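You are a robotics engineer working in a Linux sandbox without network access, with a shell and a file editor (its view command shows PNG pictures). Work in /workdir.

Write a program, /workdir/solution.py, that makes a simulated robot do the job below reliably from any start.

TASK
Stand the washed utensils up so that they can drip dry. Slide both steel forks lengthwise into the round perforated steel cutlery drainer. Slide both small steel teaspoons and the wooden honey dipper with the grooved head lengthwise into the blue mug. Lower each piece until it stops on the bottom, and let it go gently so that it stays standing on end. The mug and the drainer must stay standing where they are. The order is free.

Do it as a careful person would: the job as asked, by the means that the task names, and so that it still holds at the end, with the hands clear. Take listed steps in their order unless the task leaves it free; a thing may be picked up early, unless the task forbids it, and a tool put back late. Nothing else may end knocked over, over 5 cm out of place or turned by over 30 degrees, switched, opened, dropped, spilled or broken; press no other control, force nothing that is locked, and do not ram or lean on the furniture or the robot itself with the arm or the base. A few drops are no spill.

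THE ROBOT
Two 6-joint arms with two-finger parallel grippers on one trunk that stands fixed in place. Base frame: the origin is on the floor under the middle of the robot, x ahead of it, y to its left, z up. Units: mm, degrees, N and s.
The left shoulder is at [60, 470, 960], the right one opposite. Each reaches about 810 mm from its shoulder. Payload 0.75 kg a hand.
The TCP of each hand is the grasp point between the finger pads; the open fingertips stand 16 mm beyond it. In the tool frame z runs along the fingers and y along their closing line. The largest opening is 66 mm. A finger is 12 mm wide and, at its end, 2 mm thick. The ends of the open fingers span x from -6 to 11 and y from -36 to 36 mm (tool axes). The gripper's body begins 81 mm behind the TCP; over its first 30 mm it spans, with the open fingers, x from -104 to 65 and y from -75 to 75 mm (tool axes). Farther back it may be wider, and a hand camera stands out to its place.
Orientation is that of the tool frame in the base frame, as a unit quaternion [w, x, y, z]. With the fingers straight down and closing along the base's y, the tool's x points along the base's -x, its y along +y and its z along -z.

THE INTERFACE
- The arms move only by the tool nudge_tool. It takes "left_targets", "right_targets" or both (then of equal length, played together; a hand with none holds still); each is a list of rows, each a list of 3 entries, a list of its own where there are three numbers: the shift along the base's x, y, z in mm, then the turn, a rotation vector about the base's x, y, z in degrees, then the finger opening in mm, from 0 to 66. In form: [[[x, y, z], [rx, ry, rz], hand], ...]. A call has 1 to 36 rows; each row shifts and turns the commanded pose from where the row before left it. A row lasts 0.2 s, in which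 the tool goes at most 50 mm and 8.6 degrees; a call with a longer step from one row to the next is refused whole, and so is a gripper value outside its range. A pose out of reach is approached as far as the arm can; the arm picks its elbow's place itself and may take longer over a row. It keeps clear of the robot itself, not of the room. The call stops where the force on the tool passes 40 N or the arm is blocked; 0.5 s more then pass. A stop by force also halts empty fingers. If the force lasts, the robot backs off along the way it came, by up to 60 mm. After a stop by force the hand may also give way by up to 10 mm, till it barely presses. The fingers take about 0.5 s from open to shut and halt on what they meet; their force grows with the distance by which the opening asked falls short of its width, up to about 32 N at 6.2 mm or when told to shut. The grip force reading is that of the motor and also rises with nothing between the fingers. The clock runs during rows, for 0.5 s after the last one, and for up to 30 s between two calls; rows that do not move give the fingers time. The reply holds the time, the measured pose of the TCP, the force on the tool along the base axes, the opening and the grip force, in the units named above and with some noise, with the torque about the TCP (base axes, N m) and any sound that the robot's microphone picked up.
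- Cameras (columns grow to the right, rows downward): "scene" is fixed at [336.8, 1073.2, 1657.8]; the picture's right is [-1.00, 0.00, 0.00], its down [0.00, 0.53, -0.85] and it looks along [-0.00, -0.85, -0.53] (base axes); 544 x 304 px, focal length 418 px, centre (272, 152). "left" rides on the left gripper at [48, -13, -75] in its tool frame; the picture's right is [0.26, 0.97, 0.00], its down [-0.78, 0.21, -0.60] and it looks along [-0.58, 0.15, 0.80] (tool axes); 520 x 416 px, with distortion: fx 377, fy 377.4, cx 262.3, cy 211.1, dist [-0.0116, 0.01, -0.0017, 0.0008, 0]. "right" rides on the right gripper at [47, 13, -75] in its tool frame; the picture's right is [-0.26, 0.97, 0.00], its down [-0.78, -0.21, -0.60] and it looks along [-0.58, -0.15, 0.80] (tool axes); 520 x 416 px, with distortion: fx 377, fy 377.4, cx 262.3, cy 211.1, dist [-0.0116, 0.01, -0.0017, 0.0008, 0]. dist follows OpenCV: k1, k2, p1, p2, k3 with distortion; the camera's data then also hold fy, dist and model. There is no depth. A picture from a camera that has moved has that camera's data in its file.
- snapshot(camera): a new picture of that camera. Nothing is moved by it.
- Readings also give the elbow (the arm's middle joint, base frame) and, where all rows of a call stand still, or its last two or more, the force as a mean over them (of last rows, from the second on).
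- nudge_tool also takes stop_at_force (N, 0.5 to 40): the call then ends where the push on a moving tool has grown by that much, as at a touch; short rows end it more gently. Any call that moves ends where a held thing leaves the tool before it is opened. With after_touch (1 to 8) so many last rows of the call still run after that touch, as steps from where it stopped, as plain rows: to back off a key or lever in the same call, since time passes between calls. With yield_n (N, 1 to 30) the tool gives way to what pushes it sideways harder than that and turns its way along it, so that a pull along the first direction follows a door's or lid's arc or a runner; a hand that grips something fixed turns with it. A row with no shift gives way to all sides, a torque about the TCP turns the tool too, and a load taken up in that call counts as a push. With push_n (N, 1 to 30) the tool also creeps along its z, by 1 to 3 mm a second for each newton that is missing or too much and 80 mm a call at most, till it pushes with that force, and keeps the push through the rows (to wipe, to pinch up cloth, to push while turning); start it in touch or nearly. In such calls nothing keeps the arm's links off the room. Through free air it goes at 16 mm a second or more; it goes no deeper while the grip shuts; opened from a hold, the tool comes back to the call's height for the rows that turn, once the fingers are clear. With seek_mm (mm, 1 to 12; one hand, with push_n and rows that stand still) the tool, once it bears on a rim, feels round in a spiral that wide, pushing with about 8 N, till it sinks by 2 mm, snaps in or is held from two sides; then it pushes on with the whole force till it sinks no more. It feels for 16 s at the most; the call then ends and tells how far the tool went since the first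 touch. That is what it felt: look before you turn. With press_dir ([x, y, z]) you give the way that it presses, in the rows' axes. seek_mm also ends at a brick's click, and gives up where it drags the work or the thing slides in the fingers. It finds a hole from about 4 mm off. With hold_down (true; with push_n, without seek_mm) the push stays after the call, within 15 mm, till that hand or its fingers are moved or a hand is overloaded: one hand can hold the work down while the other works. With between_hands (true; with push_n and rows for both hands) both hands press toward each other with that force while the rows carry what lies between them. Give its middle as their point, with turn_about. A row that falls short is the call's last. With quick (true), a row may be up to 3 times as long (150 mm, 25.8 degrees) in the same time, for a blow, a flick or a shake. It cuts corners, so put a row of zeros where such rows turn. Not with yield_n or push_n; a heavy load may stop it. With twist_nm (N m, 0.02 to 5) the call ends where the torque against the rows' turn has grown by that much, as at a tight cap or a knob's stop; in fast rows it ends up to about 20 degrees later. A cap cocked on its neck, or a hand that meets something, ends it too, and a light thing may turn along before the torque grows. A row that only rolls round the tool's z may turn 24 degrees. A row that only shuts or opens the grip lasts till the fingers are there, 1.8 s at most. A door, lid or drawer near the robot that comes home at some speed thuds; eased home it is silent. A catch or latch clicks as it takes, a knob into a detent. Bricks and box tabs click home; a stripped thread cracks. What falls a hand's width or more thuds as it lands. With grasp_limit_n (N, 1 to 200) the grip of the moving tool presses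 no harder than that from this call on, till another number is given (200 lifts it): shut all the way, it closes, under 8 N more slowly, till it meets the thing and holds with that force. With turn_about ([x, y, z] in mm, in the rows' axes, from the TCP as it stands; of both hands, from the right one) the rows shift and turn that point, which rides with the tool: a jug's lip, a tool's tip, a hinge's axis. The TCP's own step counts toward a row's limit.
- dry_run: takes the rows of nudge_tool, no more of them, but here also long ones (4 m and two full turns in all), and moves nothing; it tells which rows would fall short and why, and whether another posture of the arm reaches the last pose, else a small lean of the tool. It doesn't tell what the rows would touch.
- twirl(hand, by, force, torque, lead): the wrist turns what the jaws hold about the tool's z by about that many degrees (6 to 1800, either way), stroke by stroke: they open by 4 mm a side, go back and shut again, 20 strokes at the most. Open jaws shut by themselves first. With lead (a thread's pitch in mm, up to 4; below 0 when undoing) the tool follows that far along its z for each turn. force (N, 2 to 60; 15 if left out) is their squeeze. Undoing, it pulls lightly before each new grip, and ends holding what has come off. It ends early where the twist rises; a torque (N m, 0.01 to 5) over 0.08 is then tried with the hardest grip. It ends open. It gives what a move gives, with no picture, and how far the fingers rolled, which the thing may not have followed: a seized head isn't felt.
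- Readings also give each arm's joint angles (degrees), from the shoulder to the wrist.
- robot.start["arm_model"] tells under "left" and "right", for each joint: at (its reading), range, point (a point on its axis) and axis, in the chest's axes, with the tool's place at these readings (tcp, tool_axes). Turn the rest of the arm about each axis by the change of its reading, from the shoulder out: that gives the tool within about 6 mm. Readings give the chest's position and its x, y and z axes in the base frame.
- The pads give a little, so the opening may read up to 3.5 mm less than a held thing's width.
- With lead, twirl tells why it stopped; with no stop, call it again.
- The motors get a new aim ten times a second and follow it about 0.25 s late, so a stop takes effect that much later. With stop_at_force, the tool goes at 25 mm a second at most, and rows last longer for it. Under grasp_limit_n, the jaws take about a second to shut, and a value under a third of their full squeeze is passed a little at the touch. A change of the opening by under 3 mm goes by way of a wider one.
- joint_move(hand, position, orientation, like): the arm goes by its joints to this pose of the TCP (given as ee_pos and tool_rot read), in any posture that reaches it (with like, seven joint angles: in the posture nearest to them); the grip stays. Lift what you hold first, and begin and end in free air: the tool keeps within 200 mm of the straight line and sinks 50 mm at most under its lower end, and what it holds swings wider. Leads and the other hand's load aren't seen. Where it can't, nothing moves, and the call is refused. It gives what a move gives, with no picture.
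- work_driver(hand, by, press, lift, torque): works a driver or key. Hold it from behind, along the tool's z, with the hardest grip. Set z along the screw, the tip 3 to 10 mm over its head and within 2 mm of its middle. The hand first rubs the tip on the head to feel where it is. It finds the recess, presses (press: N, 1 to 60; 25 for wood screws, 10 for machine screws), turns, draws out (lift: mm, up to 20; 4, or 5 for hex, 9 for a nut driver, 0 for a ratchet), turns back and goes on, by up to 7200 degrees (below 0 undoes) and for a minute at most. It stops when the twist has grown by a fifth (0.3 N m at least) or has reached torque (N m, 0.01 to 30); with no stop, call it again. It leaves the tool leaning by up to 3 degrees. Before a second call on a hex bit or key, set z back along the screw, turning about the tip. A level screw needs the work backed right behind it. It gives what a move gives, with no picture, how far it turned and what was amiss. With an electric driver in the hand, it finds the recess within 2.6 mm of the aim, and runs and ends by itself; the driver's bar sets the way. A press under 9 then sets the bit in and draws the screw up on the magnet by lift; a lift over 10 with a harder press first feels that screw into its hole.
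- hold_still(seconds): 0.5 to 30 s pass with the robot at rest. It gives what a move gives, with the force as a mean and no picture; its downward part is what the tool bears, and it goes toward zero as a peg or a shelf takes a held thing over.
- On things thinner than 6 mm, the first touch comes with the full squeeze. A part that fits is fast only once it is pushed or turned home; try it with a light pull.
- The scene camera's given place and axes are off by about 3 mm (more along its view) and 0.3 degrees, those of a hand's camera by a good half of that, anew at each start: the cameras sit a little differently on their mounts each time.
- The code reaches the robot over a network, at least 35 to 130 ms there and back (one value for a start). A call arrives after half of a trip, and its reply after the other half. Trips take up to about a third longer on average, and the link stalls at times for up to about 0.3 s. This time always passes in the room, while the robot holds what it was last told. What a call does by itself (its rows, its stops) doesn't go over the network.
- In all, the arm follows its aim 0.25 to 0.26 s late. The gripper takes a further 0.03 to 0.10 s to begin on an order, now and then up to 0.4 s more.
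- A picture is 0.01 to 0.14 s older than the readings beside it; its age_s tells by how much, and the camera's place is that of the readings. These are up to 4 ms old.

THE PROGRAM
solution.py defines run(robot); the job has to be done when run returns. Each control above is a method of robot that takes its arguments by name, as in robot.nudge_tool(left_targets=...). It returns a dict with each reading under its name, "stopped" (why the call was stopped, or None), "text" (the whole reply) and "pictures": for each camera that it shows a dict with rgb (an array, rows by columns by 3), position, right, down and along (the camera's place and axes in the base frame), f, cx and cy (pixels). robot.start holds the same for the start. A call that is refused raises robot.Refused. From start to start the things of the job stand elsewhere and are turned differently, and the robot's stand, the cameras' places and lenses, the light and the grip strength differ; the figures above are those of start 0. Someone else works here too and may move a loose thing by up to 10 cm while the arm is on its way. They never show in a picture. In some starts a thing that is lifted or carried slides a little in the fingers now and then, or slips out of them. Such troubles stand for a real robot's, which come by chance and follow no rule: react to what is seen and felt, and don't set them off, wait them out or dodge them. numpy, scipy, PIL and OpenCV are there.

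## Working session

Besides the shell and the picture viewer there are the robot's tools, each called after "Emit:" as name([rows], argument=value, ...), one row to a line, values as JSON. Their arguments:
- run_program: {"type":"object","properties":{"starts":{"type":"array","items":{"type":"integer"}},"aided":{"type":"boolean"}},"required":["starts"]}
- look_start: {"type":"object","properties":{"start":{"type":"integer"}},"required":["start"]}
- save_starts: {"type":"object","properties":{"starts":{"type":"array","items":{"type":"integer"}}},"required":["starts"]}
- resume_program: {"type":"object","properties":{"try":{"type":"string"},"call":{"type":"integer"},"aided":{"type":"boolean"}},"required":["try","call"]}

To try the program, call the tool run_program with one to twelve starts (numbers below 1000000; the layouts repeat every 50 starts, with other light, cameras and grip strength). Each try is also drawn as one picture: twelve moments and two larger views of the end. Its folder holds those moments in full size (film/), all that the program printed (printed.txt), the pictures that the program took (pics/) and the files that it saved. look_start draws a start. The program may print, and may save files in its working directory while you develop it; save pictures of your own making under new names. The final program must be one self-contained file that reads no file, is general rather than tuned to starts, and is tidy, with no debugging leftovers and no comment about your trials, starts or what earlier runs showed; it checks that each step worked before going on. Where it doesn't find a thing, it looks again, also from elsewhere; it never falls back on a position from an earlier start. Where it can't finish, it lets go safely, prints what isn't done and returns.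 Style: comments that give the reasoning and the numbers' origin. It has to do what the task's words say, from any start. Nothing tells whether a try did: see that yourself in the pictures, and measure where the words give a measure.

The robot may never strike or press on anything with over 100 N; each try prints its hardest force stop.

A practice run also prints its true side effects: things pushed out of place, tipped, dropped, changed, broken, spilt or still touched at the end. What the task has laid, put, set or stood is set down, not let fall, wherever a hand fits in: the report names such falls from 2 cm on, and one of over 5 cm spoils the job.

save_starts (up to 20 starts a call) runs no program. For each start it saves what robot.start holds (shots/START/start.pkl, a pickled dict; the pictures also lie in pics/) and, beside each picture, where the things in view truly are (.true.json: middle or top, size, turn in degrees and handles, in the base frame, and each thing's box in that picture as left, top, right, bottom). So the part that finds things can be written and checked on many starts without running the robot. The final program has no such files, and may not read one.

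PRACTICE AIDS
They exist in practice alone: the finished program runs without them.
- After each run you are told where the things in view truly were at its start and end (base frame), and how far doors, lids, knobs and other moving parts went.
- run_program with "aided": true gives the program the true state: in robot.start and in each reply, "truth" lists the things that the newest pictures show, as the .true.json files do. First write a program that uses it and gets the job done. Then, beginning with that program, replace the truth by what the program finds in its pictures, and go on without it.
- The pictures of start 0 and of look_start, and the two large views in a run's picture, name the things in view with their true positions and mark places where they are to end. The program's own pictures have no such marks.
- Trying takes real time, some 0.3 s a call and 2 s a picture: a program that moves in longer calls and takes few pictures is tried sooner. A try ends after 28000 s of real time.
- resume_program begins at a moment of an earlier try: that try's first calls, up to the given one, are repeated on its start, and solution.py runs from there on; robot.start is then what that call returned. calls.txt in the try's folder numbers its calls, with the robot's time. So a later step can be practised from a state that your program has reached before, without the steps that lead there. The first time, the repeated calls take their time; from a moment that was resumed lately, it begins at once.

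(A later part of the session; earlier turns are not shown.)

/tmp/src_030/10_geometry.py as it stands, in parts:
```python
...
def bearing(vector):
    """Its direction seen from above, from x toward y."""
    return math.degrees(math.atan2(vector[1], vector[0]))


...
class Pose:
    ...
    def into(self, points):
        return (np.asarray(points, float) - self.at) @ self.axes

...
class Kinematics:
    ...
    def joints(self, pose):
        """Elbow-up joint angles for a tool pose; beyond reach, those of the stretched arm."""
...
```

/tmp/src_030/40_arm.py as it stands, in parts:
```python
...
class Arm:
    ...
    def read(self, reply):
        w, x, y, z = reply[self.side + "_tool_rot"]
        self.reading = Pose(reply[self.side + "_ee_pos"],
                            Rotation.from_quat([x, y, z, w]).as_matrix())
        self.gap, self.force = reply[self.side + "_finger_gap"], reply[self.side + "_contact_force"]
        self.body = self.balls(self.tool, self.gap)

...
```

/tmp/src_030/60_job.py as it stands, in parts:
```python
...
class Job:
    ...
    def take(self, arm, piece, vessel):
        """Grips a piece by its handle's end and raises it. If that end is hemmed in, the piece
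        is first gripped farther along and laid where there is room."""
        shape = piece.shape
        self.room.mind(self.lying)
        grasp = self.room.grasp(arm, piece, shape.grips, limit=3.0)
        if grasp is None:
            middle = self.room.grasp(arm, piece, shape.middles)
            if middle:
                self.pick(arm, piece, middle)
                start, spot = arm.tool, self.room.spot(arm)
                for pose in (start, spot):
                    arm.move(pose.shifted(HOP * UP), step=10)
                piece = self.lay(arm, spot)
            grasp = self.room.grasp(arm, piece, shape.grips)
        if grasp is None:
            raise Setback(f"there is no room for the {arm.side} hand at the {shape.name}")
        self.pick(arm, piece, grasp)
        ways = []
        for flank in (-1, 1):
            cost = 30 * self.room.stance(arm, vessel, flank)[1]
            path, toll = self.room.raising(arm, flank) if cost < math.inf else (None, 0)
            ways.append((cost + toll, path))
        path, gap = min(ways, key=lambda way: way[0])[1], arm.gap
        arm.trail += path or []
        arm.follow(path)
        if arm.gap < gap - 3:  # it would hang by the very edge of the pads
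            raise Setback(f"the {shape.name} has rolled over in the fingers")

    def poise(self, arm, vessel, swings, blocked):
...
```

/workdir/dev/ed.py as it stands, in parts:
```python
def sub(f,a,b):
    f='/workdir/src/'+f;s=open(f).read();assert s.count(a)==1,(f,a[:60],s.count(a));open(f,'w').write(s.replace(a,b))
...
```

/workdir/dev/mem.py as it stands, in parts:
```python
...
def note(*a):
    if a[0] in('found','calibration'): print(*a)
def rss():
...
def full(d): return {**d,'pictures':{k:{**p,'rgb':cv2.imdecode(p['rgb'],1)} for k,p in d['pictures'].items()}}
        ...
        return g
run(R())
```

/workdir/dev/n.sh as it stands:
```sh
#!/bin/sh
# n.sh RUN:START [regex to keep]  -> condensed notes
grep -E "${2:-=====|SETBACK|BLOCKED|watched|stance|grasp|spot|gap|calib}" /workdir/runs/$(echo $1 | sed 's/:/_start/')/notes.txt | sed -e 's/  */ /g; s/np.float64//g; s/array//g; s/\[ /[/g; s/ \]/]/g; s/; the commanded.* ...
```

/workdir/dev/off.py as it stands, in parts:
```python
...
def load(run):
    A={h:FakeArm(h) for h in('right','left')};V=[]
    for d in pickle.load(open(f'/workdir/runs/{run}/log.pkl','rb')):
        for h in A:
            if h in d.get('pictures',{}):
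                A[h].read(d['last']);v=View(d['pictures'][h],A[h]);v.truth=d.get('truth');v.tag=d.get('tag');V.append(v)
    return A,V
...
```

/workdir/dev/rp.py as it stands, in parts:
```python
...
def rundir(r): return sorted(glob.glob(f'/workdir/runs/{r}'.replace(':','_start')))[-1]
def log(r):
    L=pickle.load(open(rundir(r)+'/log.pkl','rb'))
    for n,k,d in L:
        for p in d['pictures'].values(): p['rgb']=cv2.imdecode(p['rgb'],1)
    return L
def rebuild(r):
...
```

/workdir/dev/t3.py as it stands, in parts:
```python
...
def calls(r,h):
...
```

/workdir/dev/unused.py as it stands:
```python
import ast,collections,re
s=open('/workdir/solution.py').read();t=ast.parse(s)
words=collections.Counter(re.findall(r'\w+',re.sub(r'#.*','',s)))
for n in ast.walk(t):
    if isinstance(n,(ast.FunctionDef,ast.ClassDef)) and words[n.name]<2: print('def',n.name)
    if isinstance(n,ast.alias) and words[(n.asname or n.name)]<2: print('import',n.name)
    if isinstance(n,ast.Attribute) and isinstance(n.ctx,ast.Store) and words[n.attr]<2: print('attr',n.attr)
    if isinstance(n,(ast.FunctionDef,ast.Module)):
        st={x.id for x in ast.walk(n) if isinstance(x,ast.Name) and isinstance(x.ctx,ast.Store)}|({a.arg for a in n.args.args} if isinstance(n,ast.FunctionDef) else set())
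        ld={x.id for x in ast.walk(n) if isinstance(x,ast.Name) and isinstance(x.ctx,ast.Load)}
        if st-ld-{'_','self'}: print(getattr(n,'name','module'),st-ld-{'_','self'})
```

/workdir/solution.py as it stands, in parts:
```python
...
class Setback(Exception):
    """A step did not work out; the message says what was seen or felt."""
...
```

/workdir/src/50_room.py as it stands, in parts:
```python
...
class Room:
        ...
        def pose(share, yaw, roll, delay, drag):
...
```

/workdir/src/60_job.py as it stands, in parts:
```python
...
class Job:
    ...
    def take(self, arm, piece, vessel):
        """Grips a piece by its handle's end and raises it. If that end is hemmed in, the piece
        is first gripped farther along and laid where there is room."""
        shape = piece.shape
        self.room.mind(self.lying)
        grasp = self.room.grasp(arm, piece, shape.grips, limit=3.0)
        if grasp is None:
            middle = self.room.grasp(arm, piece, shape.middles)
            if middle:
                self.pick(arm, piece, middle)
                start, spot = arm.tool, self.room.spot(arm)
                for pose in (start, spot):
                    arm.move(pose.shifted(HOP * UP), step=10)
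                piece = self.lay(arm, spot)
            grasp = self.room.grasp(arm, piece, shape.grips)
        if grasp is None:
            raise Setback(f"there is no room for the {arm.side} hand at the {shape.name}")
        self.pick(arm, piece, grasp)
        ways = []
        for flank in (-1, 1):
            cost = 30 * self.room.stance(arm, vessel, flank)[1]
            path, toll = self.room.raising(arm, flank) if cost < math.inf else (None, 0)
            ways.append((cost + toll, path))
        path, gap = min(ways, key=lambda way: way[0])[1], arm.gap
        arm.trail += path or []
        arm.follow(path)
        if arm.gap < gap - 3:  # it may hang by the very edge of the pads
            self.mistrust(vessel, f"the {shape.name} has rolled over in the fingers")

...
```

```bash
cd /workdir/dev && cat > q7.py <<'EOF'
"q7.py RUN name calls..: gap, pose and truth of the nearest such thing"
from rp import *
r=sys.argv[1];L=pickle.load(open(rundir(r)+'/log.pkl','rb'));A,V=rebuild(r)
for i in map(int,sys.argv[3:]):
    n,k,d=L[i]
    if n=='snapshot': continue
    h=A['left' if 'left_targets' in k else 'right'];h.read(d);T=h.model.pose(h.model.joints(h.reading)+h.errors[:6])
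    U=[t for t in d.get('truth') or [] if 'centre' in t and t['name']==sys.argv[2]];U=sorted(U,key=lambda t:np.linalg.norm(T.into(t['centre'])-[-65,0,5]))[:1]
    print(i,T.at,'yaw %.1f'%bearing(-T.axes[:,0]),'gap',h.gap,'F',d[h.side+'_contact_force'],*[([int(x) for x in t['centre']],int(t['yaw']),t['tilt'],T.into(t['centre']).round().tolist()) for t in U])
EOF
python3 q7.py 041:138 teaspoon 192 197 200 201 202 205 206 207 215 219 456 464 465 469 470 471 537 543 544 549 550 551 552; ./n.sh 041:138 '=====|SETB|gap|grasp|watched|refit|tap|sink' 120 | tail -9;  python3 q7.py 041:140 fork 54 61 62 67 68 69 70 150 163 164 165 166
```

```text
192 [360.3 148.6 915.9] yaw 102.9 gap 30.7 F [1.9, -1.7, 19.3] ([347, 199, 907], 102, 0, [-52.0, 2.0, 9.0])
197 [359.8 148.6 915.8] yaw 102.9 gap 20.4 F [-2.2, 2.7, 10.2] ([347, 199, 907], 102, 0, [-52.0, 1.0, 9.0])
200 [359.6 148.7 915.9] yaw 102.9 gap 20.2 F [-4.9, 3.6, 3.2] ([347, 199, 907], 102, 0, [-52.0, 1.0, 9.0])
201 [359.  148.6 916. ] yaw 102.9 gap 12.5 F [-9.3, 8.7, 1.0] ([348, 199, 907], 101, 18, [-52.0, -1.0, 9.0])
202 [359.4 148.6 915.9] yaw 102.9 gap 13.0 F [0.3, -0.3, 14.8] ([348, 199, 907], 101, 18, [-52.0, -0.0, 9.0])
205 [358.9 148.6 916. ] yaw 102.9 gap 12.5 F [-6.9, 7.6, 1.2] ([348, 199, 907], 101, 18, [-51.0, -1.0, 9.0])
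206 [358.9 148.6 916. ] yaw 102.9 gap 7.7 F [-6.1, 5.4, 3.1] ([345, 199, 907], 102, 20, [-52.0, 2.0, 9.0])
207 [ 412.4  134.8 1069. ] yaw 106.0 gap 1.7 F [1.4, -1.8, 7.0] ([418, 129, 1015], 102, 89, [-54.0, -1.0, 10.0])
215 [358.8 146.9 915.7] yaw 102.6 gap 1.7 F [3.8, -5.3, 18.1] ([350, 198, 910], 101, 92, [-52.0, -3.0, 5.0])
219 [358.2 147.7 915.7] yaw 102.6 gap 29.8 F [-2.3, 2.1, -1.6] ([334, 196, 907], 104, 18, [-52.0, 13.0, 9.0])
456 [351.6 141.4 915.8] yaw 102.4 gap 30.0 F [6.0, -6.5, 16.5] ([334, 196, 907], 104, 18, [-57.0, 5.0, 9.0])
464 [350.3 141.1 915.7] yaw 102.5 gap 21.1 F [-1.0, 0.8, 5.5] ([334, 196, 907], 104, 18, [-57.0, 4.0, 9.0])
465 [349.8 141.  915.7] yaw 102.5 gap 12.5 F [1.8, -1.6, 7.2] ([334, 196, 907], 104, 18, [-57.0, 4.0, 9.0])
469 [349.5 140.7 915.8] yaw 102.4 gap 12.2 F [-3.3, 3.5, 2.7] ([334, 196, 907], 104, 18, [-57.0, 3.0, 9.0])
470 [349.  140.5 915.8] yaw 102.4 gap 7.9 F [-4.8, 3.8, 1.7] ([335, 196, 907], 102, 19, [-57.0, 2.0, 9.0])
471 [ 412.9  263.7 1072.6] yaw 128.0 gap 1.9 F [0.3, -2.7, 5.6] ([423, 256, 1014], 46, 87, [-58.0, -4.0, 14.0])
537 [338.5 143.9 915.7] yaw 101.6 gap 30.2 F [4.3, -2.7, 18.8] ([322, 195, 907], 101, 13, [-53.0, 6.0, 9.0])
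543 [337.7 143.9 915.8] yaw 101.6 gap 20.6 F [-6.5, 10.4, 2.6] ([322, 195, 907], 101, 13, [-53.0, 5.0, 9.0])
544 [336.7 143.4 915.7] yaw 101.5 gap 13.2 F [-6.1, 9.2, 3.1] ([322, 195, 907], 101, 13, [-53.0, 4.0, 9.0])
549 [336.5 143.4 915.7] yaw 101.5 gap 12.7 F [-4.0, 5.5, 1.1] ([322, 195, 907], 101, 13, [-53.0, 4.0, 9.0])
550 [336.7 143.4 915.7] yaw 101.5 gap 7.9 F [1.5, -1.5, 6.4] ([321, 195, 907], 101, 12, [-54.0, 5.0, 9.0])
551 [358.1 155.8 961.6] yaw 101.7 gap 0.0 F [-9.7, 7.7, -2.9] ([344, 194, 907], 112, 18, [-59.0, 6.0, 34.0])
552 [358.3 156.  961.2] yaw 101.3 gap 24.0 F [-2.0, 0.6, -1.0] ([344, 194, 907], 112, 18, [-58.0, 7.0, 34.0])
[597] grasp teaspoon 14 0 0 12.73 0.18
[599] refit 0.32 [-1.7 -0.3 0.]
[601] refit 0.29 [-0.4 0.9 0.]
[609] sink [10.2 9. 6.4 4. 1.6 -0.4 -0.5 -0.5] [-0.9 -0.4 -0.5] 6.8
[617] tap 0.0 [-1.3 1.3 -0.6]
[622] tap 0.0 [-1.4 1.3 -0.6]
[623] gap 7.9 8.45
[636] watched 2 [1. -2.2 -0.] 0.26 [4.4 -5.8 -1.3]
[652] sink [11.6 9.1 6.5 4.5 1.4 -1.2 -2.2 -2.3] [-1. -0.2 -2.3] 3.69
54 [ 353.2 -363.3  915.2] yaw 93.5 gap 30.4 F [5.0, -0.3, 18.9] ([351, -289, 911], 94, 0, [-74.0, -2.0, 4.0])
61 [ 352.  -362.5  915.3] yaw 93.5 gap 23.1 F [-4.3, -2.0, 2.9] ([351, -289, 911], 94, 0, [-73.0, -4.0, 5.0])
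62 [ 351.7 -362.4  915.1] yaw 93.5 gap 15.2 F [-1.0, -1.9, 4.1] ([351, -289, 911], 94, 0, [-73.0, -4.0, 4.0])
67 [ 351.9 -362.5  915.1] yaw 93.5 gap 15.2 F [-2.8, 0.0, 0.5] ([351, -289, 911], 94, 0, [-73.0, -4.0, 4.0])
68 [ 350.9 -362.8  915.2] yaw 93.5 gap 10.6 F [-8.3, -3.2, 0.4] ([350, -289, 912], 93, 3, [-74.0, -4.0, 3.0])
69 [ 401.4 -193.8 1115.1] yaw 162.6 gap 10.6 F [0.0, -0.5, 3.8] ([408, -196, 1042], -39, 92, [-73.0, -1.0, 10.0])
70 [ 551.2 -176.  1255.6] yaw 1.5 gap 10.6 F [-9.7, -7.0, -3.3] ([578, -174, 1187], 1, 107, [-73.0, -1.0, 11.0])
150 [ 395.2 -140.5  915.7] yaw -87.1 gap 30.4 F [7.3, 6.0, 18.3] ([401, -216, 911], -87, 0, [-76.0, 2.0, 4.0])
163 [ 394.3 -141.6  915.7] yaw -87.1 gap 14.5 F [-4.4, -4.4, 2.8] ([401, -216, 911], -87, 0, [-75.0, 3.0, 5.0])
164 [ 394.3 -141.6  915.8] yaw -87.1 gap 10.6 F [-6.5, -5.7, 0.6] ([401, -216, 911], -87, 0, [-75.0, 3.0, 5.0])
165 [ 402.1 -206.5 1119.1] yaw -115.0 gap 10.6 F [1.3, 2.2, 6.1] ([403, -206, 1045], -102, 87, [-74.0, 2.0, 3.0])
166 [ 606.7 -241.1 1251.7] yaw 85.1 gap 10.6 F [-27.4, -2.5, -8.5] ([611, -216, 1182], 85, 106, [-74.0, 2.0, 4.0])
```

```bash
cd /workdir/dev; cat > ct.py <<'EOF'
"side error at the pinch against the cant of the handle, with and without taps"
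import pickle,glob,re,numpy as np,sys
from scipy.spatial.transform import Rotation
rows=[]
for d in sorted(sum((glob.glob(f'/workdir/runs/{a}*') for a in sys.argv[1:]),[])):
    try: N=open(d+'/notes.txt').read().split('\n');L=pickle.load(open(d+'/log.pkl','rb'))
    except Exception: continue
    for j,l in enumerate(N):
        m=re.match(r'\[(\d+)\] gap (\S+) (\S+)',l)
        if not m: continue
        i=int(m[1]);r=L[i][2];h=list(L[i][1])[0][:-8]
        def pose(r):
            w,x,y,z=r[h+'_tool_rot'];return Rotation.from_quat([x,y,z,w]).as_matrix(),np.array(r[h+'_ee_pos'])
        def near(r):
            R,p=pose(r);T=[t for t in r.get('truth') or [] if t['name'] in('fork','teaspoon','small spoon') and 'centre' in t]
            if not T: return None,np.full(3,np.nan)
            t=min(T,key=lambda t:np.linalg.norm((t['centre']-p)@R-[-65,0,5]));return t,(t['centre']-p)@R
        R,p=pose(r)
        vec=lambda s:np.array(re.findall(r'\[([^\]]*)\]',s)[-1].split(),float)
        s=[q for q in N[:j] if ' sink ' in q][-1];e0=vec(s)@R[:,1];i0=int(s[1:s.index(']')])
        e=e0+(p-L[i0][2][h+'_ee_pos'])@R[:,1]
        t,a=near(r)
        if t is None: continue
        t0,_=near(L[i0][2]);r2=L[i+1][2];_,b=near(r2)
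        rows.append((d[-12:],float(m[3]),'tap' in N[j-1],float(m[2]),e0,e,t0['tilt'],t['tilt'],r2[h+'_finger_gap'],b[2]-a[2],r[h+'_gripper_force'],p[2]-L[i0][2][h+'_ee_pos'][2],r[h+'_contact_force'][2]))
pickle.dump(rows,open('/tmp/ct.pkl','wb'))
for w in (8.45,8.7,10.76):
  for tap in (0,1):
    A=np.array([r[3:] for r in rows if r[1]==w and r[2]==tap]);rms=lambda v:(v**2).mean()**.5
    print(w,'taps',tap,len(A),'rms at touch %.1f at pinch %.1f drift %.1f'%(rms(A[:,1]),rms(A[:,2]),rms(A[:,2]-A[:,1])),'newly canted',((A[:,4]>9)&(A[:,3]<5)).sum(),'lost/rolled',(A[:,5]<3).sum())
for r in rows:
    if r[1] in(8.45,10.76) and (r[8]<3 or 9<r[7]<60 or r[9]>5.5): print(r[0],*[round(float(v),1) for v in r[1:]])
EOF
python3 ct.py 019 02[0-35-7] 030 033 041
```

```text
8.45 taps 0 55 rms at touch 0.8 at pinch 1.4 drift 1.4 newly canted 0 lost/rolled 3
8.45 taps 1 19 rms at touch 0.9 at pinch 1.7 drift 1.7 newly canted 1 lost/rolled 3
8.7 taps 0 49 rms at touch 0.7 at pinch 1.7 drift 1.4 newly canted 0 lost/rolled 0
8.7 taps 1 16 rms at touch 1.0 at pinch 2.2 drift 1.8 newly canted 0 lost/rolled 0
10.76 taps 0 140 rms at touch 1.0 at pinch 1.3 drift 1.5 newly canted 0 lost/rolled 10
10.76 taps 1 30 rms at touch 1.1 at pinch 1.4 drift 1.8 newly canted 0 lost/rolled 1
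/019_start17 10.8 0.0 10.7 -0.1 -2.0 0.0 0.0 0.0 19.8 32.9 0.0 1.1
/019_start18 10.8 0.0 10.6 0.3 -1.8 0.0 0.0 10.6 14.0 33.0 0.2 -0.8
/019_start18 10.8 0.0 10.6 -0.4 -2.4 0.0 0.0 10.6 7.7 33.3 0.4 2.9
/019_start19 10.8 0.0 10.6 0.2 -1.6 0.0 0.0 0.0 22.8 30.1 0.2 2.9
/019_start19 10.8 0.0 10.6 0.1 -1.4 0.0 0.0 10.6 10.4 29.9 0.1 4.3
/019_start19 10.8 0.0 10.7 0.2 -0.5 0.0 1.0 10.6 14.8 30.5 0.5 3.6
/019_start20 10.8 0.0 10.6 -0.6 1.2 0.0 1.0 10.6 10.1 25.0 0.4 4.0
/019_start23 10.8 0.0 10.7 1.1 0.6 0.0 1.0 10.7 9.1 32.9 -0.1 1.6
/019_start23 10.8 0.0 10.7 0.9 -0.3 0.0 1.0 10.4 6.7 33.1 0.3 0.4
/020_start20 10.8 0.0 10.6 -0.7 1.5 0.0 0.0 10.6 12.3 25.3 0.0 3.5
/020_start20 10.8 0.0 10.6 0.4 0.9 1.0 1.0 0.0 56.0 25.3 0.4 8.0
/020_start20 10.8 0.0 10.6 -1.3 -0.0 1.0 1.0 10.6 11.8 25.0 0.0 1.6
/020_start23 10.8 0.0 10.7 0.8 -1.1 0.0 1.0 10.4 11.9 32.6 0.5 -0.6
/020_start23 8.4 0.0 7.8 -0.0 -2.0 13.0 13.0 1.6 9.9 32.9 0.2 0.0
/020_start28 10.8 0.0 10.8 0.8 0.4 0.0 1.0 0.0 30.7 20.8 -0.1 1.3
/020_start30 8.4 0.0 8.0 0.4 0.2 0.0 0.0 0.0 -20.2 32.8 0.1 6.3
/021_start19 10.8 0.0 10.6 1.7 -0.6 0.0 0.0 10.6 8.3 29.7 0.3 1.0
/021_start19 10.8 0.0 10.6 -0.0 -1.4 0.0 0.0 10.6 5.7 30.6 0.2 3.6
/021_start19 10.8 0.0 10.6 -1.8 -2.4 0.0 0.0 10.6 8.3 29.9 0.1 4.7
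/021_start19 10.8 0.0 10.6 -0.6 -2.4 0.0 0.0 0.0 24.8 29.8 0.0 2.6
/021_start20 10.8 0.0 10.6 0.1 2.5 0.0 0.0 10.6 11.5 25.0 0.0 0.1
/021_start20 10.8 0.0 10.6 0.2 2.3 1.0 1.0 10.6 11.3 24.9 0.1 3.9
/021_start20 10.8 0.0 10.6 -0.1 1.8 0.0 0.0 10.6 11.4 24.6 -0.1 0.3
/021_start20 10.8 0.0 10.6 0.1 1.7 1.0 1.0 0.0 62.6 25.1 0.1 0.8
/021_start20 10.8 0.0 10.6 -0.7 1.2 0.0 1.0 10.6 19.9 25.1 0.3 -0.4
/021_start20 10.8 0.0 10.9 -0.4 1.0 1.0 1.0 10.6 11.0 25.0 0.0 3.2
/021_start20 10.8 0.0 10.6 -0.6 1.9 0.0 0.0 10.6 12.8 25.2 -0.1 2.8
/021_start20 10.8 0.0 10.6 -1.5 -0.1 1.0 1.0 10.6 17.0 25.1 0.1 4.6
/021_start28 10.8 0.0 10.6 0.6 -1.3 0.0 0.0 0.0 49.2 20.8 0.0 0.5
/022_start34 10.8 0.0 10.5 -0.3 1.5 0.0 1.0 10.5 12.4 33.0 -0.1 -0.2
/022_start34 10.8 0.0 10.5 -0.4 0.3 0.0 0.0 10.5 12.9 33.1 0.0 2.7
/022_start36 8.4 0.0 8.2 0.6 2.8 0.0 4.0 8.2 15.6 29.0 0.2 0.2
/022_start38 10.8 0.0 10.8 -1.1 -1.0 0.0 0.0 10.8 7.2 23.9 -0.1 7.5
/022_start38 8.4 0.0 8.2 -0.7 0.5 0.0 2.0 8.2 11.8 24.0 -0.1 0.2
/022_start39 10.8 0.0 10.8 -0.5 -2.4 0.0 0.0 0.0 19.0 22.8 0.1 -0.1
/022_start39 10.8 0.0 10.8 -0.6 -1.4 0.0 0.0 0.0 28.0 23.3 0.1 5.7
/023_start23 10.8 0.0 10.7 0.3 0.1 0.0 1.0 10.7 7.7 33.2 0.1 8.0
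/023_start23 10.8 0.0 10.4 1.1 0.1 0.0 0.0 10.7 9.3 32.7 0.4 6.9
s/025_start2 10.8 0.0 10.7 1.4 1.2 0.0 1.0 10.7 8.1 32.4 0.1 3.1
/025_start20 10.8 0.0 10.6 -1.4 -0.4 0.0 0.0 10.6 11.2 25.2 0.1 0.8
/025_start44 8.4 0.0 8.1 0.3 2.0 0.0 5.0 0.0 8.5 32.6 -0.1 2.0
/025_start49 10.8 0.0 10.8 -1.5 -0.2 0.0 0.0 10.6 8.6 21.6 0.3 0.8
s/026_start9 10.8 0.0 10.6 2.5 0.7 0.0 0.0 10.6 5.9 27.9 0.0 2.4
s/026_start9 8.4 0.0 8.3 0.3 -1.8 0.0 0.0 8.3 7.3 28.5 0.0 0.3
/027_start57 10.8 0.0 10.4 -0.7 -2.0 0.0 0.0 10.4 9.1 32.9 0.4 0.7
/027_start62 10.8 0.0 10.6 1.1 -0.3 0.0 0.0 0.0 43.7 28.2 0.1 1.4
/027_start73 10.8 0.0 10.5 0.8 0.4 0.0 0.0 10.5 9.5 32.9 0.0 5.0
/027_start73 8.4 0.0 7.8 -0.7 -2.8 18.0 13.0 7.8 4.3 33.0 0.2 0.4
/027_start73 10.8 0.0 10.5 1.3 -0.1 6.0 6.0 10.5 10.2 33.0 0.1 0.7
/027_start99 10.8 0.0 10.4 -1.5 0.3 0.0 1.0 10.4 8.6 30.0 0.3 0.5
/030_start52 10.8 1.0 10.8 -0.5 -1.6 0.0 1.0 10.8 24.5 22.0 0.1 0.5
/030_start55 10.8 1.0 10.6 -0.2 -0.4 0.0 0.0 10.6 7.2 33.2 0.2 3.5
/030_start89 10.8 1.0 10.6 0.6 -1.5 0.0 0.0 0.0 49.1 33.1 0.1 0.5
041_start138 8.4 1.0 7.7 2.0 3.3 0.0 20.0 1.7 -1.2 21.9 0.1 3.1
041_start138 8.4 1.0 7.9 -0.9 1.8 18.0 19.0 1.9 1.9 21.9 0.0 1.7
041_start138 8.4 1.0 7.9 -0.9 1.0 13.0 12.0 0.0 24.4 22.2 0.0 6.4
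041_start138 8.4 1.0 7.9 1.0 1.0 18.0 18.0 7.7 -2.0 22.1 -0.1 1.1
041_start140 10.8 1.0 10.6 -0.3 2.0 0.0 3.0 10.6 8.1 26.2 0.0 0.4
```

```bash
cd /workdir && cp /tmp/src_030/60_job.py src/60_job.py && cat > /tmp/e5.py <<'EOF'
import sys;sys.path.insert(0,'/workdir/dev')
from ed import *
sub('60_job.py','''        path, gap = min(ways, key=lambda way: way[0])[1], arm.gap
''','''        path = min(ways, key=lambda way: way[0])[1]
''')
sub('60_job.py','''        if arm.gap < gap - 3:  # it would hang by the very edge of the pads
            raise Setback(f"the {shape.name} has rolled over in the fingers")
''','')
EOF
python3 /tmp/e5.py; diff -r /tmp/src_030 src | grep '^[<>]' | cut -c1-130; ./final.sh; awk 'length>100' solution.py; python3 dev/unused.py 2>&1 | tail -5; grep -nE "note\(|DEV|_tb|truth|open\(" solution.py; md5sum solution.py; (timeout 400 python3 dev/mem.py 033:128 | tail -4 | cut -c1-170) & timeout 400 python3 dev/mem.py 041:140 | tail -4 | cut -c1-170; wait
```

```text
> FULL = np.float32(4096)  # stands for 1 in the edge maps, which as 16-bit numbers take half the room
<     @cached_property
>     @property
<         return {blur: np.dstack([cv2.GaussianBlur(along * scale, (0, 0), blur),
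<                                  cv2.GaussianBlur(cross * scale, (0, 0), blur), self.free])
>         field = np.dstack([along * scale, cross * scale])
>         return {blur: np.int16(FULL * np.dstack([cv2.GaussianBlur(field, (0, 0), blur), self.free]))
<         field = view.sample(view.edges[blur], pixels)
>         field = view.sample(view.edges[blur], pixels) / FULL
<                              for part in np.array_split(grid, len(grid) // 2000 + 1)])
>                              for part in np.array_split(grid, len(grid) // 300 + 1)])
<             field = view.sample(field, pixels)
>             field = view.sample(field, pixels) / FULL
<             cells = np.rint((points[..., :2] - self.points[0, 0, :2]) / self.CELL).astype(int)
>             cells = np.rint((points[..., :2] - REACH[0]) / Plan.CELL).astype(int)
<             range(-132, 133, 12), (90, 270) if swings else range(0, 360, 30),
>             range(-180, 180, 12), (90, 270) if swings else range(0, 360, 30),
<         if arm.model.room(central) < 0 or arm.model.flank(central) != flank:
>         backward = abs(bearing(axes[:, 2])) > 138  # the hand would be behind the vessel
>         if backward or arm.model.room(central) < 0 or arm.model.flank(central) != flank:
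<         path, gap = min(ways, key=lambda way: way[0])[1], arm.gap
>         path = min(ways, key=lambda way: way[0])[1]
<         if arm.gap < gap - 3:  # it would hang by the very edge of the pads
<             raise Setback(f"the {shape.name} has rolled over in the fingers")
module {'SEEN', 'HAND', 'SHUT', 'UNSEEN', 'SPREAD', 'FOREARM', 'WIDE', 'FRICTION', 'RACK_TOP', 'FITTINGS', 'UPPER_ARM', 'CELL', 'ATTEMPTS', 'PATCH'}
def __matmul__
44cbd38297dc2152085adc6587ba5350  solution.py
found []
431 13s {'VmHWM': 367, 'VmRSS': 233, 'RssAnon': 178} off 24.586 ['persist', 'park', 'travel', 'follow']
A fork was set down in the drainer, but does not show plainly there.
All five pieces were stood up.
found []
547 13s {'VmHWM': 375, 'VmRSS': 241, 'RssAnon': 186} off 0 ['persist', 'park', 'travel', 'follow']
A fork was set down in the drainer, but does not show plainly there.
All five pieces were stood up.
```

```bash
cd /workdir && cp -r src /tmp/src_042 && cp solution.py dev/final_042.py; sed "s/if a\[0\] in('found','calibration'): print(\*a)/if a[0] in('stance','watched','inspected'): print(f'[{RR.i}]',*[round(float(x),2) if isinstance(x,(float,np.floating)) else x for x in a])/; s/^run(R())/RR=R();run(RR)/" dev/mem.py > /tmp/mem2.py; python3 /tmp/mem2.py 033:128 > /tmp/o.txt; grep -v '^\[' /tmp/o.txt | grep -v "off 0 " | grep off | head -2 | cut -c1-150; diff <(grep '^\[' /tmp/o.txt) <(grep -E '\] (stance|watched|inspected)' runs/033_start128/notes.txt) | head -12 | cut -c1-170
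```

```text
323 7s {'VmHWM': 245, 'VmRSS': 245, 'RssAnon': 190} off 0.702 ['attempt', 'park', 'travel', 'follow']
331 8s {'VmHWM': 245, 'VmRSS': 245, 'RssAnon': 190} off 0.902 ['attempt', 'take', 'pick', 'travel']
27,36c27,36
< [294] watched 2 [-0.5 -0.1 -0. ] 0.29 [ 4.8  0.  -5.4]
< [294] stance 1.0 -96 330 0 15 [-3.1 -4.3  0. ] 12.07 1.52 4.95 37.06 8.44
< [322] inspected mug [388.4 -59.2 996.3] 170.0 [('teaspoon', 0.4, array([-15.6, -22.1, -20. ])), ('teaspoon', 0.31, array([ 28.6,   1.1, -23.9]))]
< [330] inspected mug [388.4 -59.9 996.3] 165.0 [('teaspoon', 0.29, array([-15.2, -22. , -20.8])), ('teaspoon', 0.29, array([ 25.5,   3. , -22.8]))]
< [355] stance -1 12 120 0 9 [-8.9  9.8  0. ] 6.45 4.53 11.67 43.59 4.07
< [355] stance 1 84 30 0 9 [-5.3 11.8  0. ] 6.98 4.0 4.25 27.93 7.62
< [357] stance -1.0 12 120 0 9 [-8.9  9.8  0. ] 6.45 4.53 11.67 43.59 3.46
< [367] watched 2 [ 1.6 -3.8  0. ] 0.46 [-0.3  0.  -1.7]
< [367] stance -1.0 12 120 0 9 [-8.9  9.8  0. ] 6.45 4.53 11.28 43.0 3.43
< [393] inspected mug [387.9 -61.3 999.3] 165.0 [('teaspoon', 0.35, array([-16. , -20.5, -21.7])), ('teaspoon', 0.32, array([ 26.5,   3.5, -23. ])), ('honey dipper', 0.3,
---
```

```bash
cd /workdir; md5sum solution.py dev/final_042.py; wc solution.py; free -m
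```

```text
44cbd38297dc2152085adc6587ba5350  solution.py
44cbd38297dc2152085adc6587ba5350  dev/final_042.py
 1734 11445 90752 solution.py
               total        used        free      shared  buff/cache   available
Mem:            3984         349        3285          13         594        3635
Swap:              0           0           0
```

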